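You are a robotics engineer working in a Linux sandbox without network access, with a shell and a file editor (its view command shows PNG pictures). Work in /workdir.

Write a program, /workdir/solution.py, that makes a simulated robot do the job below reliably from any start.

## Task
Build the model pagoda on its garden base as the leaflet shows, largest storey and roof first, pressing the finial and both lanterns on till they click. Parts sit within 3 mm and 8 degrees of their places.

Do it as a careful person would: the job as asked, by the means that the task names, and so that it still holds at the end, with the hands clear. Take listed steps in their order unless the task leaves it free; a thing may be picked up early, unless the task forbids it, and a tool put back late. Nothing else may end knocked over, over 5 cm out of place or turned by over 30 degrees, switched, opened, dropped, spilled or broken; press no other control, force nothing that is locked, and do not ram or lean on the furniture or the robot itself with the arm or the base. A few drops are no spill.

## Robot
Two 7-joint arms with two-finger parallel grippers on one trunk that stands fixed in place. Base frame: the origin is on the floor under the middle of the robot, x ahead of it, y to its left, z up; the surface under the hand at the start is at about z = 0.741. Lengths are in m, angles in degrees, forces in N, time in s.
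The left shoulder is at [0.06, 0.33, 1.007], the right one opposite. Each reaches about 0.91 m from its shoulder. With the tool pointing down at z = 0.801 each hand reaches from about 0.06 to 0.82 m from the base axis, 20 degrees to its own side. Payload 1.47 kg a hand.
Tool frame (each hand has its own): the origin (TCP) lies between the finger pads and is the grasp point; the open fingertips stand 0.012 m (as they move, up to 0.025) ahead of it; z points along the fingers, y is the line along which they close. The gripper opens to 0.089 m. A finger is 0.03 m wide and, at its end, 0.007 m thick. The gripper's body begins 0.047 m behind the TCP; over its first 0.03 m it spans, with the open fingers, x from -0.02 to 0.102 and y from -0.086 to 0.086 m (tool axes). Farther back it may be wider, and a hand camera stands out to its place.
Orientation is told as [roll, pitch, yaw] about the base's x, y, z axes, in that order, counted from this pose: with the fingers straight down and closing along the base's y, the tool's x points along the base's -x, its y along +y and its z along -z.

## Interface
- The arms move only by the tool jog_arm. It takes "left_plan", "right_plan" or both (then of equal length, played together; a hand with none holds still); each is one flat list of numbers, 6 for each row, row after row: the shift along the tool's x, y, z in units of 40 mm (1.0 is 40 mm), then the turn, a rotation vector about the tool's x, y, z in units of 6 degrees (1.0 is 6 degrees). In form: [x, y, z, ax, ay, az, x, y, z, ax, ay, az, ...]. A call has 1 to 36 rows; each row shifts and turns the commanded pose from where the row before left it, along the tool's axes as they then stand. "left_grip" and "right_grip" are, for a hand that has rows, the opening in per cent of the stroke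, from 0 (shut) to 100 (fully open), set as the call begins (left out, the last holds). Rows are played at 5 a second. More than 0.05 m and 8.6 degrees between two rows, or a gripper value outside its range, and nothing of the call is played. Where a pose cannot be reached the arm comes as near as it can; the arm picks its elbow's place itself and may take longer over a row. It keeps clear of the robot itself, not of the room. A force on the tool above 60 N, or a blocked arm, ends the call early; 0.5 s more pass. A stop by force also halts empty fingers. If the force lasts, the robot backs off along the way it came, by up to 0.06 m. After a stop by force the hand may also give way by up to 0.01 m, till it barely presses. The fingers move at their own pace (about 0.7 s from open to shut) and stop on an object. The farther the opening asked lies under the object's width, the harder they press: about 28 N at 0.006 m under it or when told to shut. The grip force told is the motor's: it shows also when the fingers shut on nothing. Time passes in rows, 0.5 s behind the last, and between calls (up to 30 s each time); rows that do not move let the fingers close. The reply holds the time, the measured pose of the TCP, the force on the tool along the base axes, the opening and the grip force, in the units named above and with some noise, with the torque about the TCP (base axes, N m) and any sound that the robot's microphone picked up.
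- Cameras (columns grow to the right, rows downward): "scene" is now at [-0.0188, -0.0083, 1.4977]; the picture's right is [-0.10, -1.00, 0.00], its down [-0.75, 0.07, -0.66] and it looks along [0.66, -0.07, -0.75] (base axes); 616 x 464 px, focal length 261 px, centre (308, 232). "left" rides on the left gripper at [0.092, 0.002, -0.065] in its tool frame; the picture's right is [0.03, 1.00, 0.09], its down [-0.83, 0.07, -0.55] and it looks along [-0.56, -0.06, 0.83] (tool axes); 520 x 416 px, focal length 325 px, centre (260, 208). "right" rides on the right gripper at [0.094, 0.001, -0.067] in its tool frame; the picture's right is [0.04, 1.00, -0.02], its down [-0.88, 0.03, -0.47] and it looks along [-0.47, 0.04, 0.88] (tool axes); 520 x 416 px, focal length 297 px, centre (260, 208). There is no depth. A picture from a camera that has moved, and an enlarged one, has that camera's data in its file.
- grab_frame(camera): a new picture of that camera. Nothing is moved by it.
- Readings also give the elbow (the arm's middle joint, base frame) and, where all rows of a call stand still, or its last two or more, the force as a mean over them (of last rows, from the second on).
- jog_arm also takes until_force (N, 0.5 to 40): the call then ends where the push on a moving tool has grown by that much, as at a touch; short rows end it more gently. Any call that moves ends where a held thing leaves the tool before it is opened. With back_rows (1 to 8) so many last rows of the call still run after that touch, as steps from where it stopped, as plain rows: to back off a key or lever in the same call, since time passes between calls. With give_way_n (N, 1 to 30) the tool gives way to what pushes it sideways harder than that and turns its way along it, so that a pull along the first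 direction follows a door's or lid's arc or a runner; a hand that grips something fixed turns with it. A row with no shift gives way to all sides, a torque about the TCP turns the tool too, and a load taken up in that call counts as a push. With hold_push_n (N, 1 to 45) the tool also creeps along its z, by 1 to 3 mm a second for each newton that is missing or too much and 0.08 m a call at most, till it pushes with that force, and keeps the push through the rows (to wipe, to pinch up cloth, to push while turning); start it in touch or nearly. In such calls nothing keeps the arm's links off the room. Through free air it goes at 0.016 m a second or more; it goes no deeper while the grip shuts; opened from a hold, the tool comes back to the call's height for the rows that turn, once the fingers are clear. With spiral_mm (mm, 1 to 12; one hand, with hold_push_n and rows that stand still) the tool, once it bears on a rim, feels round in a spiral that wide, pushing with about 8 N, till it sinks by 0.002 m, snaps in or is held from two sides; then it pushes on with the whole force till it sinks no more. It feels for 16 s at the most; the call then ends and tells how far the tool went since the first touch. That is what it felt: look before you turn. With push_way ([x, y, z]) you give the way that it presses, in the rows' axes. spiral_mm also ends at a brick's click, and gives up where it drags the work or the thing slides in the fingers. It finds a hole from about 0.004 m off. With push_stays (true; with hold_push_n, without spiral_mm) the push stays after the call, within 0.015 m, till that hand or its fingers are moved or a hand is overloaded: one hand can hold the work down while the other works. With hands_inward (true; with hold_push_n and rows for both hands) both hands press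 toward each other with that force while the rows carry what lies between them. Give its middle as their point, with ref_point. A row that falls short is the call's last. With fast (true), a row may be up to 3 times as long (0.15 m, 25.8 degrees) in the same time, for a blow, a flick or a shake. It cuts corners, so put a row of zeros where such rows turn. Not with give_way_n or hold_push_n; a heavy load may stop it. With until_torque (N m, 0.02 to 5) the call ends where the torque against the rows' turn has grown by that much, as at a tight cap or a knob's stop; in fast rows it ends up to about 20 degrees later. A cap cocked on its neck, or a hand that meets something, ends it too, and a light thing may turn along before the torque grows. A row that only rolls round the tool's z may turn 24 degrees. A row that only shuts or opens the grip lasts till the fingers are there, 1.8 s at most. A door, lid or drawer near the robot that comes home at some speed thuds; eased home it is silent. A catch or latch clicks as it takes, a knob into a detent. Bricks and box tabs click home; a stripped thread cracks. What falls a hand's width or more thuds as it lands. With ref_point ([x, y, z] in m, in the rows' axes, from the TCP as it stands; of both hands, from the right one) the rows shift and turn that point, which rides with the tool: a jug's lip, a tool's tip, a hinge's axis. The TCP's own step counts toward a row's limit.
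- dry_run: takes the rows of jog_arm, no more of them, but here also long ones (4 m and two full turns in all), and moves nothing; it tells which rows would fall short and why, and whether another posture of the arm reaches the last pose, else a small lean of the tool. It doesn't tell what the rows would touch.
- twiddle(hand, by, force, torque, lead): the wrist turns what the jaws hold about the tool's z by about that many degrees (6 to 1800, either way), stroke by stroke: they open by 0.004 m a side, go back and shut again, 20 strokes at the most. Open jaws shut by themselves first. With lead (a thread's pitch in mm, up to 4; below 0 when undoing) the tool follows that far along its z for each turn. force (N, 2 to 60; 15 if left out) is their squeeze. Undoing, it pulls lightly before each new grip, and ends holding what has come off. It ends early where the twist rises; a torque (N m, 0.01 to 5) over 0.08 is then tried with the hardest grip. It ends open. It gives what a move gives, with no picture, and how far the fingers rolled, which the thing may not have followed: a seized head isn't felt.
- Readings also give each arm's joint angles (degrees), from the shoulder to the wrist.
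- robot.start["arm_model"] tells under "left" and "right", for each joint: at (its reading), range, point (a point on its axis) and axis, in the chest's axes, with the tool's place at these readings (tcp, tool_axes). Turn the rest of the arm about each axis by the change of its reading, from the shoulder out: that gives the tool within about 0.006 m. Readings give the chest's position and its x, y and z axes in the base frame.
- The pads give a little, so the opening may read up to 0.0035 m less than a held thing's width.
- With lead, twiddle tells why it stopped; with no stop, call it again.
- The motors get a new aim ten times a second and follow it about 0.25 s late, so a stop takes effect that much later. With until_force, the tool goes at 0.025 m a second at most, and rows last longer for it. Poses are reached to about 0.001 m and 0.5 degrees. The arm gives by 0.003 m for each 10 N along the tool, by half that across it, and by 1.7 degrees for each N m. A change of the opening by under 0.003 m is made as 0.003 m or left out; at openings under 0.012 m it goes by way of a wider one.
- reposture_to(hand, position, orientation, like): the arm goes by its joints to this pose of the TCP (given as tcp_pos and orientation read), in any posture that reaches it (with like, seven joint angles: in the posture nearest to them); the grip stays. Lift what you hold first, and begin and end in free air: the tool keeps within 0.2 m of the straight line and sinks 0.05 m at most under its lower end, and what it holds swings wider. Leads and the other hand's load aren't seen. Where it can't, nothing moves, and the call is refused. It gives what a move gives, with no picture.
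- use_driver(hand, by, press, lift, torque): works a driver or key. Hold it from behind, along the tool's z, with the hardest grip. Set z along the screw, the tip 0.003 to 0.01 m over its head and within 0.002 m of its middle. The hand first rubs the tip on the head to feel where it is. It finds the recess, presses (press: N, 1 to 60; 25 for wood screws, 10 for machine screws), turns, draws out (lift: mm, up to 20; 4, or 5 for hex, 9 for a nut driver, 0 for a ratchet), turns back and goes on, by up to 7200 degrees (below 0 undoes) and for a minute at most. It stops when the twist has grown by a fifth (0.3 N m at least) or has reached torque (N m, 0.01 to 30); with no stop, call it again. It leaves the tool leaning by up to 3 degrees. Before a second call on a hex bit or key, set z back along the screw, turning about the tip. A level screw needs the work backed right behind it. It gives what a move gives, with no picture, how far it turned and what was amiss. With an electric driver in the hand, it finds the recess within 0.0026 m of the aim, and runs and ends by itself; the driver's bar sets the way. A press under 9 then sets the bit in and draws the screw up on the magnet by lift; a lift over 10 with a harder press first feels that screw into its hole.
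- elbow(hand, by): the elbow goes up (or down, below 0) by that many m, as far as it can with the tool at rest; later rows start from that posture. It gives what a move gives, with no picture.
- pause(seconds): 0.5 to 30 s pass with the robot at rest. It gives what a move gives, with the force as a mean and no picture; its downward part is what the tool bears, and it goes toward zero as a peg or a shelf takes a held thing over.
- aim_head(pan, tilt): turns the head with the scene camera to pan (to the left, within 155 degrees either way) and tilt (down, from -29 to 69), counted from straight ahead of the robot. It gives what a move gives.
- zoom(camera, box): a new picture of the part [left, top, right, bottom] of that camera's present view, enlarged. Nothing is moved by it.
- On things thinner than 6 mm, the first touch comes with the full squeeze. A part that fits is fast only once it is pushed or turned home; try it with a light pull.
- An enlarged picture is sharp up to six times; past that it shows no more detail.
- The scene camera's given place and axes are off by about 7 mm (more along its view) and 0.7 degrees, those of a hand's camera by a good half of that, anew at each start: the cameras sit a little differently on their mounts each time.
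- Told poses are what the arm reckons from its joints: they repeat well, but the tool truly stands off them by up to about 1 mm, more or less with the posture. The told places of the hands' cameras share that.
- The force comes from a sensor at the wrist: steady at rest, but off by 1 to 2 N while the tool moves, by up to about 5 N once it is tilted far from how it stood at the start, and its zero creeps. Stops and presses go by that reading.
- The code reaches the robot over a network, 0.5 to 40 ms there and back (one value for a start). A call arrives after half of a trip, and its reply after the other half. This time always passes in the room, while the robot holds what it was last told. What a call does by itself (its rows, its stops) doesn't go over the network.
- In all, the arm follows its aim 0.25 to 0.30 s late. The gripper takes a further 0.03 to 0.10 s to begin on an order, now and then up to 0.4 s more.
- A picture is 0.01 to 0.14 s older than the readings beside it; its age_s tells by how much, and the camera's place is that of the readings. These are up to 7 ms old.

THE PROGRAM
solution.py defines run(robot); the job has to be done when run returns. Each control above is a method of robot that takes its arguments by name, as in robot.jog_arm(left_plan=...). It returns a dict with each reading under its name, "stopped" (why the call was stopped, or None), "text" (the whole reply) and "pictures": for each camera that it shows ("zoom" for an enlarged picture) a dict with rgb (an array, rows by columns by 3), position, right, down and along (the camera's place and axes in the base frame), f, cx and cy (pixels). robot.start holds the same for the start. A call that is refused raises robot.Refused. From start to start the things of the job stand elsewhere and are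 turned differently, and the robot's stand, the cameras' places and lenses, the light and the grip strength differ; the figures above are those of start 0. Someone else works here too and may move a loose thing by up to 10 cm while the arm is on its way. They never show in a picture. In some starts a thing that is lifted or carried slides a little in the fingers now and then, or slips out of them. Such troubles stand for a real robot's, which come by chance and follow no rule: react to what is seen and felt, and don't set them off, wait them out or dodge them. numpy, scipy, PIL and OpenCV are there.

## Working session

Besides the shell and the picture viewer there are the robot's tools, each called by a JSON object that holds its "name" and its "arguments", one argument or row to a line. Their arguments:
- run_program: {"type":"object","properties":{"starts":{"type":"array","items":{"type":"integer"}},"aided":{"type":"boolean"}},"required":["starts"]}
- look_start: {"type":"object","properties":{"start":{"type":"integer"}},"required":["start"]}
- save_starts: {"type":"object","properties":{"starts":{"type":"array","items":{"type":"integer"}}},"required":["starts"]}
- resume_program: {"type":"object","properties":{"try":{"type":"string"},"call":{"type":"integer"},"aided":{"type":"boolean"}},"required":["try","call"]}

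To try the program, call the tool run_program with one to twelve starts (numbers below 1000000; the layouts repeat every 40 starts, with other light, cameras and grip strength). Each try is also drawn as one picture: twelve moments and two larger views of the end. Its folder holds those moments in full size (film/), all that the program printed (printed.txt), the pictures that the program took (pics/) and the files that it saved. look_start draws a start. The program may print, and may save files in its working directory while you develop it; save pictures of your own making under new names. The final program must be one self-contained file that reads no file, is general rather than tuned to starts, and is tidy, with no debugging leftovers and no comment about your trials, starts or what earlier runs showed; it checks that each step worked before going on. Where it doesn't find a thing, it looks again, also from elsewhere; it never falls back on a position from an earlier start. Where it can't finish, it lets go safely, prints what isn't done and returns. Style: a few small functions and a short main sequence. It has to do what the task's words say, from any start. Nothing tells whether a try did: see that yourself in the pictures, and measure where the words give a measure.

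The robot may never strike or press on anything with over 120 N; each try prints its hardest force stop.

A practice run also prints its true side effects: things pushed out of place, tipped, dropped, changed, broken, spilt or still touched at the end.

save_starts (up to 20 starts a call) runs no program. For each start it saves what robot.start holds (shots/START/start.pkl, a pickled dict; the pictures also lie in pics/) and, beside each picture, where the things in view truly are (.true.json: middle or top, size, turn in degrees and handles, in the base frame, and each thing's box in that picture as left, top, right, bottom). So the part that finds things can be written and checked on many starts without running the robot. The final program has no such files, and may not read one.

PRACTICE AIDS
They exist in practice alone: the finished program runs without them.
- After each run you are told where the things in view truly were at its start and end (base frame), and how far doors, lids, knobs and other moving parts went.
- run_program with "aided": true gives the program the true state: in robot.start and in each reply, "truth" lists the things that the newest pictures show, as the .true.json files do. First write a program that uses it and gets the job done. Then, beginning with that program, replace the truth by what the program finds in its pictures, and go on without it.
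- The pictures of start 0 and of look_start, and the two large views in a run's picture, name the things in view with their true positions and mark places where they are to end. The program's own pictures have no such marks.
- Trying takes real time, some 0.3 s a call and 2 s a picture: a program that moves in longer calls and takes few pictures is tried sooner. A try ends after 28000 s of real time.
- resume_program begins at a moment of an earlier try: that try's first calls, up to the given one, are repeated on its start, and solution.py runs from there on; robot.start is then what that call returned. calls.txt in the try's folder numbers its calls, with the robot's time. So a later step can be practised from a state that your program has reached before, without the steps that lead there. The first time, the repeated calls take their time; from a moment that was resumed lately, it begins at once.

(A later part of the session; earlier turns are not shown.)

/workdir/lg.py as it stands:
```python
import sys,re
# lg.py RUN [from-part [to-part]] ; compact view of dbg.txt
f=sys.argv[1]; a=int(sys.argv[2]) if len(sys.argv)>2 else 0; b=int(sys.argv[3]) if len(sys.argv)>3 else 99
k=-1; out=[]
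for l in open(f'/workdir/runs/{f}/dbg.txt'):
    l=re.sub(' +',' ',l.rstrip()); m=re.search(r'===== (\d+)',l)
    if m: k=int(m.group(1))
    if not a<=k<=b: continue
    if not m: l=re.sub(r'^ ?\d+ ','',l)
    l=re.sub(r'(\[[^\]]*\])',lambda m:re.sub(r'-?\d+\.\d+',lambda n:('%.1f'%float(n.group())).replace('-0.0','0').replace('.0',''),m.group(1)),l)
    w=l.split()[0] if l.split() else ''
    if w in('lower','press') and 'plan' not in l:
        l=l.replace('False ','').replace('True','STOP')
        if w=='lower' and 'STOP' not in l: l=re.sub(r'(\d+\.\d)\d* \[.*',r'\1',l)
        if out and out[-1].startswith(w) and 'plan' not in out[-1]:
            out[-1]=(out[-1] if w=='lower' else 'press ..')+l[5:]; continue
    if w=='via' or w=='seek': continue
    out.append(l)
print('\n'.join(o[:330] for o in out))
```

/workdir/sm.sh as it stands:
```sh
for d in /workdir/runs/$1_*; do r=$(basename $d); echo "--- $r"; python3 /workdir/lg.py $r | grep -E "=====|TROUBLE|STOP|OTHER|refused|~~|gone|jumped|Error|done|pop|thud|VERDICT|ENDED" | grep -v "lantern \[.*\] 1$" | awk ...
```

{"name": "run_program", "arguments": {
  "starts": [42,58,63,71,47,74,55,57,59,61,62,64],
  "aided": true
}}

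```text
start 42: the program ran to its end; ended at 1508 s after 1199 calls; force stops 0; side effects: none; picture: runs/045_start42/film.png
truly, at the start (base frame, m): pagoda storey middle [0.591, -0.101, 0.769], turned -170.0 degrees; pagoda roof middle [0.661, 0.378, 0.759], turned 97.0 degrees; pagoda storey middle [0.6, -0.268, 0.765], turned -175.0 degrees; pagoda roof middle [0.526, 0.426, 0.759], turned 146.0 degrees; pagoda storey middle [0.601, -0.016, 0.765], turned 8.0 degrees; pagoda roof middle [0.685, 0.245, 0.759], turned -86.0 degrees; pagoda storey middle [0.619, -0.191, 0.765], turned -75.0 degrees; pagoda roof middle [0.552, 0.282, 0.759], turned 11.0 degrees; pagoda storey middle [0.678, -0.029, 0.765], turned 161.0 degrees; pagoda roof middle [0.683, 0.533, 0.759], turned 86.0 degrees; heart pillar middle [0.766, -0.291, 0.884], turned -29.0 degrees; spire block middle [0.656, -0.108, 0.755], turned -131.0 degrees; ringed spire middle [0.763, -0.23, 0.769], turned -52.0 degrees; stone stair middle [0.675, -0.167, 0.756], turned -26.0 degrees; spire finial middle [0.8, -0.376, 0.748], turned -106.0 degrees; stone lantern middle [0.768, -0.114, 0.759], turned -44.0 degrees
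truly, at the end (base frame, m): pagoda roof middle [0.687, 0.101, 0.818], turned 96.0 degrees; pagoda roof middle [0.686, 0.102, 0.856], turned 96.0 degrees; pagoda roof middle [0.687, 0.101, 0.895], turned -83.0 degrees; pagoda roof middle [0.687, 0.102, 0.933], turned 7.0 degrees; pagoda storey middle [0.687, 0.101, 0.951], turned -174.0 degrees; pagoda roof middle [0.687, 0.101, 0.971], turned -84.0 degrees; spire block middle [0.687, 0.101, 0.978], turned -83.0 degrees; ringed spire middle [0.687, 0.101, 1.004], turned -27.0 degrees; spire finial middle [0.687, 0.102, 1.038], turned 125.0 degrees; stone lantern middle [0.599, 0.141, 0.782], turned -120.0 degrees; washers drawer middle [0.718, -0.604, 1.084], slid to 0.0 (shut 0.0, open 0.095); cells drawer middle [0.718, -0.604, 1.143], slid to 0.0 (shut 0.0, open 0.095); spares drawer middle [0.718, -0.604, 1.025], slid to 0.0 (shut 0.0, open 0.095)
truly, parts that move: washers drawer slides from 0 (shut) to 95 (open) mm: 0 at the start, 0 to 0 on the way, 0 at the end; cells drawer slides from 0 (shut) to 95 (open) mm: 0 at the start, 0 to 0 on the way, 0 at the end; spares drawer slides from 0 (shut) to 95 (open) mm: 0 at the start, 0 to 0 on the way, 0 at the end; top desk drawer slides from 0 (shut) to 364 (open) mm: 0 at the start, 0 to 0 on the way, 0 at the end; right pencil drawer slides from 0 (shut) to 300 (open) mm: 34.1 at the start, 34.1 to 34.1 on the way, 34.1 at the end; calculator plus button slides from 0 (shut) to 2 (open) mm: -0 at the start, -0 to -0 on the way, -0 at the end; wind-up radio crank turns from 0 (shut) to 360 (open) degrees: -0 at the start, -0 to -0 on the way, -0 at the end; calculator minus button slides from 0 (shut) to 2 (open) mm: -0 at the start, -0 to -0 on the way, -0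 at the end

start 58: the program ran to its end; ended at 355 s after 214 calls; force stops 0; side effects: the hand isn't clear of pg pillar; picture: runs/045_start58/film.png
truly, at the start (base frame, m): pagoda storey middle [0.541, -0.128, 0.764], turned 42.0 degrees; pagoda roof middle [0.646, 0.357, 0.755], turned -165.0 degrees; pagoda storey middle [0.621, -0.359, 0.758], turned 43.0 degrees; pagoda roof middle [0.521, 0.299, 0.755], turned 4.0 degrees; pagoda storey middle [0.546, -0.057, 0.761], turned 173.0 degrees; pagoda roof middle [0.516, 0.424, 0.755], turned 169.0 degrees; pagoda storey middle [0.575, -0.184, 0.761], turned 65.0 degrees; pagoda roof middle [0.666, 0.246, 0.755], turned -75.0 degrees; pagoda storey middle [0.602, -0.058, 0.761], turned -86.0 degrees; pagoda roof middle [0.656, 0.499, 0.755], turned -10.0 degrees; heart pillar middle [0.713, -0.271, 0.88], turned -54.0 degrees; spire block middle [0.635, -0.099, 0.75], turned -173.0 degrees; ringed spire middle [0.525, -0.231, 0.764], turned 46.0 degrees; stone stair middle [0.689, -0.151, 0.751], turned -152.0 degrees; spire finial middle [0.718, -0.241, 0.751], turned -41.0 degrees; stone lantern middle [0.697, -0.107, 0.763], turned -113.0 degrees
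truly, at the end (base frame, m): pagoda roof middle [0.521, 0.299, 0.755], turned 4.0 degrees; pagoda roof middle [0.666, 0.246, 0.755], turned -75.0 degrees; heart pillar middle [0.711, -0.271, 0.88], turned -54.0 degrees; spire finial middle [0.718, -0.241, 0.751], turned -41.0 degrees; stone lantern middle [0.559, 0.138, 0.777], turned -83.0 degrees; stone lantern middle [0.748, -0.326, 0.752], turned -166.0 degrees; pagoda leaflet middle [0.866, -0.118, 0.869], turned -85.0 degrees; tape cassette middle [0.857, -0.49, 0.762], turned -85.0 degrees; label maker word button middle [0.993, -0.379, 0.772], slid to -0.0 (shut 0.0, open 0.002); folded glasses middle [0.675, -0.518, 0.757], turned 10.0 degrees; label maker print button middle [0.996, -0.415, 0.772], slid to -0.0 (shut 0.0, open 0.002); label maker middle [1.056, -0.374, 0.753], turned -85.0 degrees; red ink pad middle [0.924, -0.585, 0.744], turned 5.0 degrees; label maker tape lid middle [1.105, -0.37, 0.774], turned to -0.0 degrees (shut 0.0, open 100.0); paid stamp middle [1.013, -0.568, 0.775], turned 5.0 degrees; green craft board middle [0.605, 0.092, 0.755], turned -85.0 degrees
truly, parts that move: wind-up radio crank turns from 0 (shut) to 360 (open) degrees: -0 at the start, -0 to -0 on the way, -0 at the end; washers drawer slides from 0 (shut) to 95 (open) mm: 0 at the start, 0 to 0 on the way, 0 at the end; label maker word button slides from 0 (shut) to 2 (open) mm: -0 at the start, -0 to -0 on the way, -0 at the end; label maker print button slides from 0 (shut) to 2 (open) mm: -0 at the start, -0 to -0 on the way, -0 at the end; label maker tape lid turns from 0 (shut) to 100 (open) degrees: -0 at the start, -0 to -0 on the way, -0 at the end

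start 63: the program ran to its end; ended at 1235 s after 1024 calls; force stops 0; side effects: none; picture: runs/045_start63/film.png
truly, at the start (base frame, m): pagoda storey middle [0.609, -0.175, 0.776], turned 5.0 degrees; pagoda roof middle [0.674, 0.301, 0.767], turned -169.0 degrees; pagoda storey middle [0.643, -0.394, 0.772], turned 1.0 degrees; pagoda roof middle [0.531, 0.347, 0.767], turned -130.0 degrees; pagoda storey middle [0.609, -0.109, 0.773], turned 89.0 degrees; pagoda roof middle [0.68, 0.164, 0.767], turned 7.0 degrees; pagoda storey middle [0.585, -0.236, 0.773], turned 88.0 degrees; pagoda roof middle [0.546, 0.222, 0.767], turned 174.0 degrees; pagoda storey middle [0.667, -0.092, 0.773], turned 132.0 degrees; pagoda roof middle [0.65, 0.448, 0.767], turned -21.0 degrees; heart pillar middle [0.767, -0.34, 0.888], turned -130.0 degrees; spire block middle [0.669, -0.144, 0.763], turned -8.0 degrees; ringed spire middle [0.773, -0.226, 0.776], turned -154.0 degrees; stone stair middle [0.797, -0.394, 0.756], turned -39.0 degrees; stone lantern middle [0.751, -0.151, 0.776], turned 104.0 degrees; stone lantern middle [0.729, -0.348, 0.767], turned 85.0 degrees
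truly, at the end (base frame, m): pagoda storey middle [0.689, 0.039, 0.801], turned 96.0 degrees; pagoda roof middle [0.69, 0.039, 0.824], turned -173.0 degrees; pagoda roof middle [0.689, 0.039, 0.861], turned -83.0 degrees; pagoda roof middle [0.689, 0.039, 0.898], turned 97.0 degrees; pagoda storey middle [0.69, 0.039, 0.915], turned 96.0 degrees; pagoda roof middle [0.689, 0.038, 0.935], turned -174.0 degrees; heart pillar middle [0.761, -0.154, 0.762], turned 18.0 degrees; spire block middle [0.669, -0.144, 0.763], turned -8.0 degrees; stone stair middle [0.642, 0.034, 0.773], turned -83.0 degrees; stone lantern middle [0.603, 0.078, 0.789], turned 135.0 degrees; stone lantern middle [0.614, -0.017, 0.789], turned -28.0 degrees; wind-up radio crank middle [0.667, 0.572, 0.849], turned to -0.0 degrees (shut 0.0, open 360.0)
truly, parts that move: wind-up radio crank turns from 0 (shut) to 360 (open) degrees: -0 at the start, -0 to -0 on the way, -0 at the end; right pencil drawer slides from 0 (shut) to 300 (open) mm: 0 at the start, 0 to 0 on the way, 0 at the end; calculator plus button slides from 0 (shut) to 2 (open) mm: -0 at the start, -0 to -0 on the way, -0 at the end

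start 71: the program ran to its end; ended at 1424 s after 1151 calls; force stops 0; side effects: none; picture: runs/045_start71/film.png
truly, at the start (base frame, m): pagoda storey middle [0.571, -0.233, 0.762], turned 93.0 degrees; pagoda roof middle [0.648, 0.267, 0.752], turned 98.0 degrees; pagoda storey middle [0.59, -0.386, 0.758], turned -137.0 degrees; pagoda roof middle [0.506, 0.308, 0.752], turned -21.0 degrees; pagoda storey middle [0.561, -0.124, 0.758], turned -172.0 degrees; pagoda roof middle [0.682, 0.153, 0.752], turned 86.0 degrees; pagoda storey middle [0.592, -0.314, 0.758], turned 102.0 degrees; pagoda roof middle [0.658, 0.41, 0.752], turned 100.0 degrees; pagoda storey middle [0.69, -0.119, 0.758], turned -175.0 degrees; pagoda roof middle [0.514, 0.163, 0.752], turned 155.0 degrees; heart pillar middle [0.757, -0.392, 0.877], turned 159.0 degrees; spire block middle [0.65, -0.237, 0.748], turned -30.0 degrees; ringed spire middle [0.697, -0.423, 0.762], turned 47.0 degrees; stone stair middle [0.681, -0.374, 0.749], turned 110.0 degrees; spire finial middle [0.781, -0.454, 0.741], turned 95.0 degrees; stone lantern middle [0.736, -0.212, 0.761], turned -111.0 degrees
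truly, at the end (base frame, m): pagoda roof middle [0.673, -0.003, 0.849], turned 7.0 degrees; pagoda roof middle [0.674, -0.003, 0.887], turned 97.0 degrees; pagoda roof middle [0.673, -0.003, 0.925], turned -83.0 degrees; pagoda storey middle [0.674, -0.003, 0.943], turned 97.0 degrees; pagoda roof middle [0.674, -0.003, 0.963], turned 97.0 degrees; spire block middle [0.674, -0.003, 0.971], turned 7.0 degrees; ringed spire middle [0.674, -0.004, 0.996], turned 77.0 degrees; spire finial middle [0.674, -0.004, 1.03], turned -87.0 degrees
truly, parts that move: calculator equals button slides from 0 (shut) to 2 (open) mm: -0 at the start, -0 to -0 on the way, -0 at the end; calculator plus button slides from 0 (shut) to 2 (open) mm: -0 at the start, -0 to -0 on the way, -0 at the end; right pencil drawer slides from 0 (shut) to 300 (open) mm: 0 at the start, 0 to 0 on the way, 0 at the end; calculator zero button slides from 0 (shut) to 2 (open) mm: -0 at the start, -0 to -0 on the way, -0 at the end; calculator clear button slides from 0 (shut) to 2 (open) mm: -0 at the start, -0 to -0 on the way, -0 at the end; left pencil drawer slides from 0 (shut) to 300 (open) mm: 0 at the start, 0 to 0 on the way, 0 at the end; wind-up radio crank turns from 0 (shut) to 360 (open) degrees: -0 at the start, -0 to -0 on the way, -0 at the end; washers drawer slides from 0 (shut) to 95 (open) mm: 0 at the start, 0 to 0 on the way, 0 at the end

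start 47: the program ran to its end; ended at 1539 s after 1117 calls; force stops 0; side effects: none; picture: runs/045_start47/film.png
truly, at the start (base frame, m): pagoda storey middle [0.517, -0.23, 0.769], turned -77.0 degrees; pagoda roof middle [0.679, 0.217, 0.76], turned -88.0 degrees; pagoda storey middle [0.521, -0.155, 0.766], turned 68.0 degrees; pagoda roof middle [0.567, 0.269, 0.76], turned 84.0 degrees; pagoda storey middle [0.558, -0.396, 0.766], turned -105.0 degrees; pagoda roof middle [0.566, 0.144, 0.76], turned 171.0 degrees; pagoda storey middle [0.494, -0.297, 0.766], turned 42.0 degrees; pagoda roof middle [0.729, 0.392, 0.758], turned 12.0 degrees; pagoda storey middle [0.604, -0.183, 0.766], turned 118.0 degrees; pagoda roof middle [0.655, 0.089, 0.76], turned -114.0 degrees; heart pillar middle [0.619, -0.413, 0.879], turned -33.0 degrees; spire block middle [0.569, -0.217, 0.756], turned 93.0 degrees; ringed spire middle [0.581, -0.481, 0.762], turned -113.0 degrees; stone stair middle [0.658, -0.201, 0.757], turned -142.0 degrees; spire finial middle [0.654, -0.483, 0.749], turned 113.0 degrees; stone lantern middle [0.662, -0.271, 0.769], turned 20.0 degrees
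truly, at the end (base frame, m): wind-up radio crank middle [0.707, 0.477, 0.842], turned to -0.0 degrees (shut 0.0, open 360.0)
truly, parts that move: washers drawer slides from 0 (shut) to 95 (open) mm: 0 at the start, 0 to 0 on the way, 0 at the end; top desk drawer slides from 0 (shut) to 364 (open) mm: 0 at the start, 0 to 0 on the way, 0 at the end; wind-up radio crank turns from 0 (shut) to 360 (open) degrees: -0 at the start, -0 to -0 on the way, -0 at the end; calculator clear button slides from 0 (shut) to 2 (open) mm: -0 at the start, -0 to -0 on the way, -0 at the end; calculator equals button slides from 0 (shut) to 2 (open) mm: -0 at the start, -0 to -0 on the way, -0 at the end; calculator plus button slides from 0 (shut) to 2 (open) mm: -0 at the start, -0 to -0 on the way, -0 at the end; calculator zero button slides from 0 (shut) to 2 (open) mm: -0 at the start, -0 to -0 on the way, -0 at the end; spares drawer slides from 0 (shut) to 95 (open) mm: 0 at the start, 0 to 0 on the way, 0 at the end

start 74: the program ran to its end; ended at 3219 s after 2568 calls; force stops 0; side effects: none; picture: runs/045_start74/film.png
truly, at the start (base frame, m): pagoda storey middle [0.605, -0.109, 0.769], turned 36.0 degrees; pagoda roof middle [0.544, 0.431, 0.759], turned 97.0 degrees; pagoda storey middle [0.603, -0.265, 0.765], turned -24.0 degrees; pagoda roof middle [0.678, 0.256, 0.759], turned 88.0 degrees; pagoda storey middle [0.576, -0.024, 0.765], turned 0.0 degrees; pagoda roof middle [0.663, 0.384, 0.759], turned 155.0 degrees; pagoda storey middle [0.589, -0.183, 0.765], turned -136.0 degrees; pagoda roof middle [0.557, 0.314, 0.759], turned 94.0 degrees; pagoda storey middle [0.676, -0.014, 0.765], turned -115.0 degrees; pagoda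 roof middle [0.67, 0.497, 0.759], turned 154.0 degrees; heart pillar middle [0.761, -0.273, 0.883], turned -128.0 degrees; spire block middle [0.683, -0.077, 0.755], turned -121.0 degrees; ringed spire middle [0.769, 0.15, 0.761], turned -80.0 degrees; stone stair middle [0.601, -0.317, 0.756], turned 176.0 degrees; spire finial middle [0.721, -0.228, 0.756], turned 56.0 degrees; stone lantern middle [0.729, -0.086, 0.768], turned 101.0 degrees
truly, at the end (base frame, m): pagoda storey middle [0.685, 0.116, 0.794], turned 96.0 degrees; pagoda roof middle [0.686, 0.177, 0.789], turned 96.0 degrees; pagoda storey middle [0.685, 0.115, 0.831], turned -174.0 degrees; pagoda roof middle [0.679, 0.25, 0.776], turned -85.0 degrees; pagoda storey middle [0.663, 0.296, 0.784], turned 15.0 degrees; pagoda roof middle [0.663, 0.297, 0.759], turned -166.0 degrees; pagoda storey middle [0.64, -0.005, 0.765], turned -95.0 degrees; pagoda roof middle [0.557, 0.314, 0.759], turned 94.0 degrees; pagoda storey middle [0.678, -0.023, 0.765], turned -99.0 degrees; ringed spire middle [0.571, 0.225, 0.769], turned -97.0 degrees; stone lantern middle [0.597, 0.157, 0.782], turned 103.0 degrees; stone lantern middle [0.607, 0.06, 0.782], turned -120.0 degrees
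truly, parts that move: washers drawer slides from 0 (shut) to 95 (open) mm: 0 at the start, 0 to 0 on the way, 0 at the end; calculator clear button slides from 0 (shut) to 2 (open) mm: -0 at the start, -0 to -0 on the way, -0 at the end; calculator plus button slides from 0 (shut) to 2 (open) mm: -0 at the start, -0 to -0 on the way, -0 at the end; right pencil drawer slides from 0 (shut) to 300 (open) mm: 0 at the start, 0 to 0 on the way, 0 at the end; wind-up radio crank turns from 0 (shut) to 360 (open) degrees: -0 at the start, -0 to -0 on the way, -0 at the end; spares drawer slides from 0 (shut) to 95 (open) mm: 0 at the start, 0 to 0 on the way, 0 at the end; wind-up radio mode switch slides from 0 (shut) to 16 (open) mm: 0 at the start, 0 to 0 on the way, 0 at the end; left pencil drawer slides from 0 (shut) to 300 (open) mm: 0 at the start, 0 to 0 on the way, 0 at the end

start 55: the program ran to its end; ended at 1581 s after 1233 calls; force stops 0; side effects: none; picture: runs/045_start55/film.png
truly, at the start (base frame, m): pagoda storey middle [0.463, -0.338, 0.772], turned -102.0 degrees; pagoda roof middle [0.648, 0.092, 0.762], turned 84.0 degrees; pagoda storey middle [0.457, -0.506, 0.768], turned -172.0 degrees; pagoda roof middle [0.542, 0.168, 0.762], turned 81.0 degrees; pagoda storey middle [0.503, -0.271, 0.768], turned 68.0 degrees; pagoda roof middle [0.699, 0.204, 0.762], turned -99.0 degrees; pagoda storey middle [0.462, -0.403, 0.768], turned -86.0 degrees; pagoda roof middle [0.626, -0.027, 0.762], turned -110.0 degrees; pagoda storey middle [0.56, -0.266, 0.768], turned 73.0 degrees; pagoda roof middle [0.524, 0.031, 0.762], turned 37.0 degrees; heart pillar middle [0.579, -0.535, 0.884], turned 82.0 degrees; spire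 block middle [0.53, -0.357, 0.758], turned 75.0 degrees; ringed spire middle [0.444, -0.28, 0.772], turned -174.0 degrees; stone stair middle [0.539, -0.559, 0.759], turned 42.0 degrees; spire finial middle [0.515, -0.473, 0.764], turned -150.0 degrees; stone lantern middle [0.637, -0.384, 0.771], turned 65.0 degrees
truly, at the end (base frame, m): pagoda roof middle [0.61, -0.162, 0.82], turned 84.0 degrees; pagoda roof middle [0.61, -0.161, 0.857], turned -6.0 degrees; pagoda roof middle [0.611, -0.161, 0.894], turned -96.0 degrees; pagoda roof middle [0.61, -0.16, 0.931], turned 174.0 degrees; pagoda storey middle [0.611, -0.16, 0.948], turned 174.0 degrees; pagoda roof middle [0.611, -0.161, 0.968], turned -6.0 degrees; spire block middle [0.611, -0.16, 0.975], turned 84.0 degrees; ringed spire middle [0.611, -0.16, 1.0], turned 161.0 degrees; stone stair middle [0.563, -0.157, 0.769], turned -97.0 degrees; spire finial middle [0.611, -0.16, 1.034], turned -128.0 degrees; folded glasses middle [0.459, -0.627, 0.765], turned -5.0 degrees
truly, parts that move: calculator zero button slides from 0 (shut) to 2 (open) mm: -0 at the start, -0 to -0 on the way, -0 at the end; calculator plus button slides from 0 (shut) to 2 (open) mm: -0 at the start, -0 to -0 on the way, -0 at the end; calculator clear button slides from 0 (shut) to 2 (open) mm: -0 at the start, -0 to -0 on the way, -0 at the end; calculator equals button slides from 0 (shut) to 2 (open) mm: -0 at the start, -0 to -0 on the way, -0 at the end; wind-up radio crank turns from 0 (shut) to 360 (open) degrees: -0 at the start, -0 to -0 on the way, -0 at the end; spares drawer slides from 0 (shut) to 95 (open) mm: 0 at the start, 0 to 0 on the way, 0 at the end; corks drawer slides from 0 (shut) to 95 (open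) mm: 0 at the start, 0 to 0 on the way, 0 at the end; right pencil drawer slides from 0 (shut) to 300 (open) mm: 0 at the start, 0 to 0 on the way, 0 at the end

start 57: the program ran to its end; ended at 1848 s after 1491 calls; force stops 0; side effects: none; picture: runs/045_start57/film.png
truly, at the start (base frame, m): pagoda storey middle [0.49, -0.325, 0.761], turned -9.0 degrees; pagoda roof middle [0.569, 0.227, 0.751], turned 85.0 degrees; pagoda storey middle [0.508, -0.198, 0.757], turned -6.0 degrees; pagoda roof middle [0.659, 0.048, 0.751], turned 80.0 degrees; pagoda storey middle [0.508, -0.465, 0.757], turned 94.0 degrees; pagoda roof middle [0.683, 0.164, 0.751], turned -29.0 degrees; pagoda storey middle [0.48, -0.392, 0.757], turned 125.0 degrees; pagoda roof middle [0.563, 0.115, 0.751], turned 88.0 degrees; pagoda storey middle [0.59, -0.216, 0.757], turned 116.0 degrees; pagoda roof middle [0.743, 0.305, 0.751], turned -75.0 degrees; heart pillar middle [0.634, -0.499, 0.874], turned -121.0 degrees; spire block middle [0.571, -0.319, 0.747], turned -115.0 degrees; ringed spire middle [0.452, -0.422, 0.761], turned -135.0 degrees; stone stair middle [0.642, -0.408, 0.748], turned 108.0 degrees; spire finial middle [0.603, -0.466, 0.748], turned -25.0 degrees; stone lantern middle [0.625, -0.323, 0.751], turned -33.0 degrees
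truly, at the end (base frame, m): pagoda roof middle [0.641, -0.106, 0.809], turned 84.0 degrees; pagoda roof middle [0.641, -0.106, 0.847], turned 84.0 degrees; pagoda roof middle [0.642, -0.107, 0.885], turned -6.0 degrees; pagoda storey middle [0.643, -0.107, 0.902], turned 84.0 degrees; pagoda roof middle [0.643, -0.108, 0.922], turned 84.0 degrees; pagoda storey middle [0.644, -0.108, 0.94], turned 174.0 degrees; pagoda roof middle [0.578, -0.299, 0.751], turned 70.0 degrees; heart pillar middle [0.642, -0.107, 0.888], turned -81.0 degrees; spire block middle [0.511, -0.47, 0.747], turned -134.0 degrees; ringed spire middle [0.452, -0.422, 0.761], turned -135.0 degrees; spire finial middle [0.603, -0.465, 0.748], turned -21.0 degrees; cells drawer middle [0.52, -0.801, 1.136], slid to 0.0 (shut 0.0, open 0.095); washers drawer middle [0.52, -0.801, 1.077], slid to 0.0 (shut 0.0, open 0.095); spares drawer middle [0.52, -0.801, 1.018], slid to 0.0 (shut 0.0, open 0.095)
truly, parts that move: calculator clear button slides from 0 (shut) to 2 (open) mm: -0 at the start, -0 to -0 on the way, -0 at the end; left pencil drawer slides from 0 (shut) to 300 (open) mm: 0 at the start, 0 to 0 on the way, 0 at the end; right pencil drawer slides from 0 (shut) to 300 (open) mm: 0 at the start, 0 to 0 on the way, 0 at the end; washers drawer slides from 0 (shut) to 95 (open) mm: 0 at the start, 0 to 0 on the way, 0 at the end; wind-up radio crank turns from 0 (shut) to 360 (open) degrees: -0 at the start, -0 to -0 on the way, -0 at the end; calculator plus button slides from 0 (shut) to 2 (open) mm: -0 at the start, -0 to -0 on the way, -0 at the end; calculator zero button slides from 0 (shut) to 2 (open) mm: -0 at the start, -0 to -0 on the way, -0 at the end; calculator equals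 button slides from 0 (shut) to 2 (open) mm: -0 at the start, -0 to -0 on the way, -0 at the end

start 59: the program ran to its end; ended at 1358 s after 1111 calls; force stops 0; side effects: none; picture: runs/045_start59/film.png
truly, at the start (base frame, m): pagoda storey middle [0.577, -0.261, 0.763], turned -45.0 degrees; pagoda roof middle [0.657, 0.209, 0.753], turned 96.0 degrees; pagoda storey middle [0.553, -0.191, 0.759], turned 95.0 degrees; pagoda roof middle [0.537, 0.271, 0.753], turned 6.0 degrees; pagoda storey middle [0.601, -0.469, 0.759], turned 65.0 degrees; pagoda roof middle [0.556, 0.13, 0.753], turned 18.0 degrees; pagoda storey middle [0.583, -0.327, 0.759], turned 1.0 degrees; pagoda roof middle [0.685, 0.085, 0.753], turned 4.0 degrees; pagoda storey middle [0.632, -0.155, 0.759], turned 108.0 degrees; pagoda roof middle [0.676, 0.343, 0.753], turned -132.0 degrees; heart pillar middle [0.727, -0.459, 0.876], turned -126.0 degrees; spire block middle [0.652, -0.226, 0.749], turned 164.0 degrees; ringed spire middle [0.579, -0.387, 0.763], turned -31.0 degrees; stone stair middle [0.751, -0.237, 0.75], turned -50.0 degrees; spire finial middle [0.685, -0.421, 0.75], turned 166.0 degrees; stone lantern middle [0.71, -0.281, 0.762], turned -12.0 degrees
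truly, at the end (base frame, m): pagoda roof middle [0.675, -0.044, 0.886], turned 4.0 degrees; pagoda roof middle [0.675, -0.045, 0.924], turned 4.0 degrees; pagoda storey middle [0.675, -0.045, 0.941], turned 94.0 degrees; pagoda roof middle [0.675, -0.045, 0.961], turned -86.0 degrees; spire block middle [0.675, -0.044, 0.968], turned -175.0 degrees; ringed spire middle [0.675, -0.044, 0.993], turned -47.0 degrees; spire finial middle [0.674, -0.044, 1.028], turned -131.0 degrees
truly, parts that move: wind-up radio crank turns from 0 (shut) to 360 (open) degrees: -0 at the start, -0 to -0 on the way, -0 at the end; right pencil drawer slides from 0 (shut) to 300 (open) mm: 49 at the start, 49 to 49 on the way, 49 at the end; calculator plus button slides from 0 (shut) to 2 (open) mm: -0 at the start, -0 to -0 on the way, -0 at the end; calculator minus button slides from 0 (shut) to 2 (open) mm: -0 at the start, -0 to -0 on the way, -0 at the end; calculator equals button slides from 0 (shut) to 2 (open) mm: -0 at the start, -0 to -0 on the way, -0 at the end; calculator divide button slides from 0 (shut) to 2 (open) mm: -0 at the start, -0 to -0 on the way, -0 at the end; calculator zero button slides from 0 (shut) to 2 (open) mm: -0 at the start, -0 to -0 on the way, -0 at the end; top desk drawer slides from 0 (shut) to 364 (open) mm: 41.1 at the start, 41.1 to 41.1 on the way, 41.1 at the end

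start 61: the program ran to its end; ended at 1985 s after 1488 calls; force stops 0; side effects: none; picture: runs/045_start61/film.png
truly, at the start (base frame, m): pagoda storey middle [0.532, -0.163, 0.763], turned 51.0 degrees; pagoda roof middle [0.517, 0.247, 0.753], turned 95.0 degrees; pagoda storey middle [0.57, -0.335, 0.759], turned -14.0 degrees; pagoda roof middle [0.635, 0.323, 0.753], turned -94.0 degrees; pagoda storey middle [0.515, -0.091, 0.759], turned -7.0 degrees; pagoda roof middle [0.508, 0.391, 0.753], turned -93.0 degrees; pagoda storey middle [0.555, -0.233, 0.759], turned -64.0 degrees; pagoda roof middle [0.639, 0.196, 0.753], turned 148.0 degrees; pagoda storey middle [0.586, -0.068, 0.759], turned 172.0 degrees; pagoda roof middle [0.627, 0.428, 0.753], turned -11.0 degrees; heart pillar middle [0.704, -0.334, 0.877], turned -170.0 degrees; spire block middle [0.617, -0.126, 0.749], turned -24.0 degrees; ringed spire middle [0.524, -0.284, 0.763], turned 103.0 degrees; stone stair middle [0.63, -0.263, 0.75], turned 8.0 degrees; spire finial middle [0.644, -0.339, 0.75], turned -52.0 degrees; stone lantern middle [0.692, -0.188, 0.762], turned -101.0 degrees
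truly, at the end (base frame, m): wind-up radio crank middle [0.631, 0.556, 0.834], turned to -0.0 degrees (shut 0.0, open 360.0); wind-up radio mode switch middle [0.595, 0.558, 0.766], slid to 0.0 (shut 0.0, open 0.016)
truly, parts that move: washers drawer slides from 0 (shut) to 95 (open) mm: 0 at the start, 0 to 0 on the way, 0 at the end; cells drawer slides from 0 (shut) to 95 (open) mm: 0 at the start, 0 to 0 on the way, 0 at the end; spares drawer slides from 0 (shut) to 95 (open) mm: 0 at the start, 0 to 0 on the way, 0 at the end; wind-up radio crank turns from 0 (shut) to 360 (open) degrees: -0 at the start, -0 to -0 on the way, -0 at the end; wind-up radio mode switch slides from 0 (shut) to 16 (open) mm: 0 at the start, 0 to 0 on the way, 0 at the end

start 62: the program ran to its end; ended at 1446 s after 1184 calls; force stops 0; side effects: none; picture: runs/045_start62/film.png
truly, at the start (base frame, m): pagoda storey middle [0.529, -0.184, 0.762], turned -141.0 degrees; pagoda roof middle [0.509, 0.363, 0.752], turned 99.0 degrees; pagoda storey middle [0.541, -0.354, 0.758], turned 43.0 degrees; pagoda roof middle [0.635, 0.297, 0.752], turned -170.0 degrees; pagoda storey middle [0.537, -0.101, 0.758], turned -40.0 degrees; pagoda roof middle [0.649, 0.177, 0.752], turned 72.0 degrees; pagoda storey middle [0.543, -0.278, 0.758], turned 95.0 degrees; pagoda roof middle [0.506, 0.222, 0.752], turned -4.0 degrees; pagoda storey middle [0.613, -0.099, 0.758], turned 108.0 degrees; pagoda roof middle [0.614, 0.445, 0.752], turned -114.0 degrees; heart pillar middle [0.69, -0.4, 0.878], turned 80.0 degrees; spire block middle [0.613, -0.194, 0.748], turned 21.0 degrees; ringed spire middle [0.727, -0.395, 0.762], turned -15.0 degrees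; stone stair middle [0.687, -0.246, 0.749], turned -151.0 degrees; spire finial middle [0.668, -0.435, 0.741], turned 28.0 degrees; stone lantern middle [0.697, -0.205, 0.761], turned -116.0 degrees
truly, at the end (base frame, m): pagoda roof middle [0.635, 0.028, 0.812], turned 93.0 degrees; pagoda roof middle [0.635, 0.028, 0.85], turned -177.0 degrees; pagoda roof middle [0.635, 0.028, 0.889], turned 93.0 degrees; pagoda roof middle [0.635, 0.028, 0.927], turned 2.0 degrees; pagoda storey middle [0.635, 0.028, 0.945], turned -178.0 degrees; pagoda roof middle [0.635, 0.028, 0.966], turned 2.0 degrees; spire block middle [0.635, 0.028, 0.973], turned 3.0 degrees; ringed spire middle [0.635, 0.029, 0.999], turned 27.0 degrees; stone stair middle [0.586, 0.025, 0.759], turned -87.0 degrees; spire finial middle [0.635, 0.029, 1.034], turned 16.0 degrees; stone lantern middle [0.553, -0.027, 0.775], turned -121.0 degrees
truly, parts that move: cells drawer slides from 0 (shut) to 95 (open) mm: 0 at the start, 0 to 0 on the way, 0 at the end; wind-up radio crank turns from 0 (shut) to 360 (open) degrees: -0 at the start, -0 to -0 on the way, -0 at the end; wind-up radio mode switch slides from 0 (shut) to 16 (open) mm: 0 at the start, 0 to 0 on the way, 0 at the end; calculator clear button slides from 0 (shut) to 2 (open) mm: -0 at the start, -0 to -0 on the way, -0 at the end; calculator zero button slides from 0 (shut) to 2 (open) mm: -0 at the start, -0 to -0 on the way, -0 at the end; calculator equals button slides from 0 (shut) to 2 (open) mm: -0 at the start, -0 to -0 on the way, -0 at the end; calculator plus button slides from 0 (shut) to 2 (open) mm: -0 at the start, -0 to -0 on the way, -0 at the end; washers drawer slides from 0 (shut) to 95 (open) mm: 0 at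 the start, 0 to 0 on the way, 0 at the end

start 64: the program ran to its end; ended at 1740 s after 1328 calls; force stops 0; side effects: none; picture: runs/045_start64/film.png
truly, at the start (base frame, m): pagoda storey middle [0.547, -0.144, 0.771], turned 3.0 degrees; pagoda roof middle [0.546, 0.367, 0.762], turned -178.0 degrees; pagoda storey middle [0.571, -0.317, 0.767], turned 56.0 degrees; pagoda roof middle [0.667, 0.301, 0.762], turned 15.0 degrees; pagoda storey middle [0.52, -0.072, 0.767], turned -9.0 degrees; pagoda roof middle [0.547, 0.256, 0.762], turned 1.0 degrees; pagoda storey middle [0.53, -0.23, 0.767], turned -59.0 degrees; pagoda roof middle [0.707, 0.423, 0.763], turned -134.0 degrees; pagoda storey middle [0.619, -0.053, 0.767], turned 13.0 degrees; pagoda roof middle [0.667, 0.198, 0.762], turned 17.0 degrees; heart pillar middle [0.678, -0.318, 0.879], turned 21.0 degrees; spire block middle [0.595, -0.139, 0.758], turned 92.0 degrees; ringed spire middle [0.71, -0.385, 0.763], turned 95.0 degrees; stone stair middle [0.628, -0.296, 0.758], turned -177.0 degrees; spire finial middle [0.728, -0.318, 0.751], turned 24.0 degrees; stone lantern middle [0.671, -0.164, 0.77], turned -141.0 degrees
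truly, at the end (base frame, m): pagoda roof middle [0.647, 0.056, 0.817], turned 180.0 degrees; pagoda roof middle [0.647, 0.056, 0.853], turned 0.0 degrees; pagoda roof middle [0.647, 0.056, 0.888], turned -90.0 degrees; pagoda storey middle [0.647, 0.056, 0.905], turned 0.0 degrees; pagoda roof middle [0.647, 0.056, 0.924], turned 180.0 degrees; pagoda storey middle [0.647, 0.057, 0.941], turned 90.0 degrees; pagoda roof middle [0.647, 0.057, 0.96], turned 0.0 degrees; spire block middle [0.647, 0.057, 0.967], turned 90.0 degrees; ringed spire middle [0.646, 0.057, 0.991], turned 142.0 degrees; spire finial middle [0.646, 0.057, 1.024], turned 74.0 degrees; stone lantern middle [0.568, 0.103, 0.783], turned -134.0 degrees
truly, parts that move: washers drawer slides from 0 (shut) to 95 (open) mm: 0 at the start, 0 to 0 on the way, 0 at the end; cells drawer slides from 0 (shut) to 95 (open) mm: 0 at the start, 0 to 0 on the way, 0 at the end; right pencil drawer slides from 0 (shut) to 300 (open) mm: 0 at the start, 0 to 0 on the way, 0 at the end; left pencil drawer slides from 0 (shut) to 300 (open) mm: 0 at the start, 0 to 0 on the way, 0 at the end; calculator clear button slides from 0 (shut) to 2 (open) mm: -0 at the start, -0 to -0 on the way, -0 at the end; wind-up radio crank turns from 0 (shut) to 360 (open) degrees: -0 at the start, -0 to -0 on the way, -0 at the end; calculator plus button slides from 0 (shut) to 2 (open) mm: -0 at the start, -0 to -0 on the way, -0 at the end; calculator equals button slides from 0 (shut) to 2 (open) mm: -0 at the start, -0 to -0 on the way, -0 at the end
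```

```bash
cd /workdir; N=14 W=130 sh sm.sh 045; grep -h "^ *[0-9]* done" runs/045*/dbg.txt
```

```text
--- 045_start42
[2 stair call] lower STOP [0.1 0.6] 3.907 [0.1 -0.2 -0.5] STOP [1.1 -0.3] 6.544 [-0.9 -0.7 -0.5] STOP [1 0.5] 3.845 [0.7 0 0] STOP
[6 roof 2] ~~ 544 jog_arm pagoda storey [-1. 0. 4.] 1
lower STOP [0.7 -0.1] 8.097 [-0.3 0.3 1.3] STOP [0.3 0.2] 8.002 [-0.1 0.3 1.2] STOP [-0.2 0.3] 7.998 [0 0.2 1.4] STOP [-0.1 -0.6] 
[13 pillar call] TROUBLE forced drop <725.6 -91.0 1001.6 y156.2 t0.2>
!! 928 jog_arm [[heard thud]] None
TROUBLE dropped
[16 finial call] ~~ 1185 jog_arm spire finial [ 0. 0. -2.] 1
VERDICT [0.8 -0.1 -0.3 0 0] worst [1 1 1.2 0 0.8] unseen [3]
done 1507.800 calls 1199 built 17
--- 045_start47
[0 left lantern] lower STOP [0.2 -0.8] 4.386 [-0.4 0.2 0.2] [-0.2 -0.3] 1.3
[1 right lantern] gone storey 5
refused left <540.2 -65.7 928.8 y-34.5 t130.0> [59.6 39.9 -17.7 95.5 -34.1 22.7 -107.1] [54.8 17 -10.4 129.5 22 -16.7 -12.1] repos
[12 roof 5] TROUBLE forced drop <644.1 -24.3 981.9 y85.2 t0.1>
!! 843 jog_arm [[heard thud]] None
TROUBLE dropped
      5 TROUBLE there is no room to grip the roof 5
TROUBLE the roof 5 is not to be found
ENDED the roof 5 is not to be found
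VERDICT [1.3 0.1 0.1 0 -0.6] worst [1.4 0.5 0.4 0 1] unseen [0 3 12 14 15 16]
done 1539.500 calls 1117 built 12
--- 045_start55
[0 left lantern] lower STOP [-0.4 -0.1] 4.935 [0 0.1 -0.7] STOP [0.2 0.4] 5.225 [0.2 0 -0.4] [-0.3 -0.3] 1.9
[1 right lantern] OTHER POSTURE [-2.3 -7.6 2 145.3 2.5 22.3 -4.2] [22 2.3 -2.3 137.6 -31.9 46.9 38.6] [3.9 2.4 15.9 137.5 -32.8 47
lower STOP [0.4 0.2] 4.440 [0.1 -0.5 -1] STOP [0.3 0.4] 4.540 [0.2 -0.7 -0.8] STOP [-1.7 -0.3] 5.540 [0.6 -0.9 -0.7] STOP [0.4 0] 
[4 roof 1] lower STOP [0.3 -0.4] 3.775 [0.4 -0.1 -0.3] [-0.2 -0.3] -0.0
[12 roof 5] TROUBLE the roof 5 is no longer where it was
[13 pillar call] TROUBLE forced drop <587.4 -419.7 998.9 y-96.8 t0.3>
!! 932 jog_arm [[heard thud]] None
~~ 934 jog_arm heart pillar [5. 5. 0.] 1
TROUBLE dropped
lower STOP [1.5 0.2] 122.581 [0.2 -1.1 -1.6] [1.7 -0.4] 2.5
TROUBLE the pillar did not stay where it was put
[16 finial call] ~~ 1220 jog_arm spire finial [ 1. 0. -2.] 1
~~ 1221 jog_arm pagoda roof [0. 2. 0.] pagoda roof [0. 2. 0.] spire block [-1. 3. 1.] ringed spire [0. 3. 0.] 5
~~ 1222 jog_arm pagoda roof [0. 2. 0.] pagoda roof [-1. 3. 1.] pagoda roof [0. 3. 1.] pagoda roof [-1. 3. 1.] 7
--- 045_start57
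[8 roof 3] jumped [0.2 0.5]
[9 storey 4] OTHER POSTURE [23.6 5.5 -8.3 138.5 -29.8 57.5 23.8] [-8.3 0.1 0 135.3 0 44.8 -43.5] [8.6 0.2 -17.1 135.2 0.2 44.7 -43
[14 spire block] TROUBLE forced drop <625.0 -148.2 1045.9 y84.5 t0.1>
!! 884 jog_arm [[heard thud]] None
~~ 884 jog_arm pagoda roof [ 0. -7. 2.] 1
TROUBLE dropped
TROUBLE the roof 5 is no longer in its place
~~ 982 reposture_to pagoda roof [4. 0. 2.] pagoda roof [6. 0. 1.] pagoda roof [ 9. -1. 2.] pagoda roof [11. -2. 1.] 6
~~ 984 reposture_to pagoda roof [-2. 2. 0.] pagoda roof [-3. 3. 0.] pagoda roof [-4. 5. 0.] pagoda roof [-5. 7. 0.] 6
!! 986 jog_arm [[heard thud]] None
~~ 986 jog_arm pagoda roof [-1. -1. -2.] pagoda roof [-2. -2. -1.] pagoda roof [-3. -3. -1.] pagoda roof [-5. -4. -1.] 6
~~ 987 jog_arm pagoda roof [ 6. -6. -18.] 1
TROUBLE the right arm did not get where it should: None
~~ 1063 grab_frame pagoda storey [2. 1. 0.] 1
--- 045_start58
[0 left lantern] ~~ 144 jog_arm heart pillar [-2. 0. 0.] 1
[1 right lantern] TROUBLE the right camera cannot get a view of the right lantern
      6 TROUBLE the right camera cannot get a view of the right lantern
ENDED the right camera cannot get a view of the right lantern
VERDICT [1 0.6 -0.9 0 0] worst [0 0 0 0 0] unseen [1 2 3 4 6 8 10 12 14 15 16]
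done 355.200 calls 214 built 1
--- 045_start59
[0 left lantern] lower STOP [-0.4 0.1] 4.182 [-0.1 -0.8 0.3] [0.5 0.3] 1.8
[3 storey 1] jumped [0.4 0.6]
[13 pillar call] ~~ 866 jog_arm pagoda storey [-2. -1. 0.] 1
[15 ringed spire] TROUBLE forced drop <645.7 -145.3 1047.4 y-85.1 t0.2>
!! 938 jog_arm [[heard thud, thud]] None
TROUBLE dropped
[16 finial call] VERDICT [0.1 0.8 -0.6 0 -0.2] worst [1 1.5 1.2 0 1] unseen [3]
done 1358.400 calls 1111 built 17
--- 045_start61
[4 roof 1] OTHER POSTURE [14.2 -7.5 -5.5 158.8 -1.7 8.7 0] [37.3 0.9 -5.4 147.6 -32.4 41.3 43.5] [19.9 0.9 12.2 147.5 -32.7 41.6 4
[13 pillar call] ~~ 851 jog_arm pagoda roof [2. 0. 0.] pagoda storey [2. 0. 0.] 2
[16 finial call] TROUBLE forced drop <646.1 -58.0 1047.7 y34.8 t0.1>
!! 983 jog_arm [[heard thud]] None
TROUBLE dropped
      6 TROUBLE the finial is not to be found
ENDED the finial is not to be found
VERDICT [1.9 1.3 0.4 0 0] worst [1.7 2 0.9 0 0.8] unseen [3 16]
done 1985.300 calls 1488 built 16
--- 045_start62
[0 left lantern] lower STOP [0.3 0] 1.726 [0.3 -0.2 1.1]
[3 storey 1] lower STOP [-0.2 -0.5] 1.520 [-0.2 0.1 -0.1] STOP [-0.1 0.1] 2.120 [-0.5 -0.3 0.5] STOP [0.6 0.7] 2.506 [-0.6 -0.4 0.
lower STOP [0.4 0.1] 2.253 [-0.6 -0.3 0.5] STOP [0.3 -0.3] 2.768 [-0.9 -0.5 0.3] STOP [1.1 0.9] 2.853 [-0.7 -0.5 0.2] STOP [-0.7 0
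[8 roof 3] refused left <570.6 165.5 866.2 y15.5 t140.0> [27.8 38.5 0 63.2 0 78.5 30.5] [28.3 9.9 -8.2 131.2 -77.2 21.4 106] repos
OTHER POSTURE [27.8 38.5 0 63.2 0 78.5 30.5] [28.3 9.9 -8.2 131.2 -77.2 21.4 106] [48.4 11.2 -29 131.5 -74 18.2 105]
[11 storey 5] TROUBLE forced drop <632.2 14.1 963.3 y92.4 t0.1>
TROUBLE dropped
[13 pillar call] jumped [0.3 0.5]
lower STOP [1 1.9] 8.657 [0 -0.9 -0.4]
~~ 960 jog_arm pagoda storey [2. 1. 0.] 1
[14 spire block] jumped [0.5 0.6]
[15 ringed spire] jumped [0.3 0.4]
[16 finial call] ~~ 1103 jog_arm ringed spire [-2. 2. 0.] 1
TROUBLE the finial is no longer where it was
--- 045_start63
[0 left lantern] lower STOP [-1.2 0.5] 4.581 [-0.8 -1.2 0.1] [-0.2 0] 1.6
[1 right lantern] lower STOP [-0.7 -0.3] 5.300 [-0.7 0.2 1.1] [-0.9 -0.4] 1.5
[13 pillar call] TROUBLE forced drop <703.9 -38.1 1003.3 y-83.7 t0.1>
!! 862 jog_arm [[heard thud]] None
TROUBLE dropped
      5 TROUBLE there is no room to grip the pillar
jumped [0.5 0.5]
TROUBLE there is no room to grip the pillar
ENDED there is no room to grip the pillar
VERDICT [0.9 -0.4 -0.9 0 0.3] worst [1 1 0.8 0 0.7] unseen [14 15 16]
done 1235.000 calls 1024 built 13
--- 045_start64
[2 stair call] TROUBLE the stair is no longer where it was
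lower STOP [0.3 0] 3.692 [-0.9 0.4 0.1] STOP [0.7 0.6] 3.792 [-1.2 0.4 0.2] [0.2 -0.1] 0.5
[8 roof 3] ~~ 675 reposture_to pagoda roof [3. 4. 0.] 1
TROUBLE the roof 3 is no longer where it was
TROUBLE there is no room to grip the roof 3
TROUBLE forced drop <622.0 161.0 911.0 y-0.1 t0.0>
!! 724 jog_arm [[heard thud]] None
TROUBLE dropped
TROUBLE the fingers met something on their way to the roof 3
[13 pillar call] ~~ 1100 jog_arm pagoda storey [2. 0. 0.] pagoda storey [2. 0. 0.] 2
~~ 1101 jog_arm pagoda storey [-2. 0. 0.] 1
[16 finial call] TROUBLE the fingers met something on their way to the finial
~~ 1315 jog_arm spire finial [ 0. 0. -2.] 1
VERDICT [1.8 -0.3 -1.8 0 0.4] worst [1.5 0.6 1.6 0 0.4] unseen [3]
--- 045_start71
[1 right lantern] lower STOP [0.3 -0.3] 4.970 [0.5 -0.6 0] STOP [0.2 -0.6] 5.170 [0.3 -0.6 0.2] STOP [0.5 0.2] 1.590 [0.4 -0.5 0.6
[2 stair call] lower STOP [-1.3 -0.1] 4.510 [0.1 0.1 0.6] [-0.1 0.3] 1.0
[4 roof 1] lower STOP [-0.3 -0.3] 4.334 [0.3 0.1 -0.9] STOP [0.1 0.2] 5.036 [-0.6 -0.1 -0.2] STOP [0.3 -0.1] 4.534 [-0.2 0.3 -1] [
[8 roof 3] ~~ 609 reposture_to pagoda roof [-6. 11. 0.] 1
[10 roof 4] TROUBLE forced drop <668.5 122.5 946.0 y96.5 t0.3>
!! 733 jog_arm [[heard thud]] None
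TROUBLE dropped
[15 ringed spire] jumped [0.3 0.4]
[16 finial call] refused right <650.9 -115.1 1163.2 y157.1 t130.1> [-31.3 42.7 24.3 98.5 3.2 2 -28] [43.6 7.3 -13.6 93.4 -46.2 55.
OTHER POSTURE [-31.3 42.7 24.3 98.5 3.2 2 -28] [43.6 7.3 -13.6 93.4 -46.2 55.2 -107.3] [6.9 8.1 27 92.5 -52.6 59.1 -104.5]
~~ 1137 jog_arm pagoda storey [ 0. -2. 0.] pagoda roof [ 0. -2. -1.] spire block [ 0. -2. 0.] 3
VERDICT [0.7 0 -0.2 0 0.1] worst [1 1 1.4 0 0.1] unseen [3]
done 1424.000 calls 1151 built 17
--- 045_start74
[1 right lantern] lower STOP [0 0.1] 4.417 [0.4 -0.4 -1.7] STOP [0.3 0.1] 4.317 [0.4 -0.6 -1.6] STOP [1 0.6] 5.091 [0.5 -1.1 -1.4]
[2 stair call] refused left <697.5 52.6 851.6 y-82.2 t177.2> [32.4 60.8 -2.7 45.3 -11.4 57.9 -137.8] [24.4 56.7 -0.1 50 -2.6 74.5 
lower STOP [-0.8 -0.5] 3.643 [0 0.6 0.6] [0.1 0.7] 0.3
jumped [0.5 0.6]
[7 storey 3] ~~ 646 reposture_to pagoda storey [-9. -3. -4.] 1
TROUBLE the storey 3 is no longer where it was
[9 storey 4] TROUBLE forced drop <666.8 57.9 929.4 y95.3 t0.3>
!! 826 jog_arm [[heard thud]] None
~~ 826 jog_arm pagoda storey [ 1. -8. 0.] 1
TROUBLE dropped
gone storey 5
~~ 926 jog_arm pagoda roof [-1. 9. 12.] 1
~~ 976 jog_arm pagoda roof [-1. 4. -3.] pagoda storey [ 1. 3. -1.] pagoda roof [0. 5. 0.] 3
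~~ 978 grab_frame pagoda storey [-1. 5. 0.] 1
2546 done 1507.800 calls 1199 built 17
3359 done 1539.500 calls 1117 built 12
2761 done 1580.700 calls 1233 built 17
4395 done 1848.400 calls 1491 built 13
1076 done 355.200 calls 214 built 1
2392 done 1358.400 calls 1111 built 17
4427 done 1985.300 calls 1488 built 16
2405 done 1446.100 calls 1184 built 17
2030 done 1235.000 calls 1024 built 13
3051 done 1739.600 calls 1328 built 17
2402 done 1424.000 calls 1151 built 17
6543 done 3219.400 calls 2568 built 5
```

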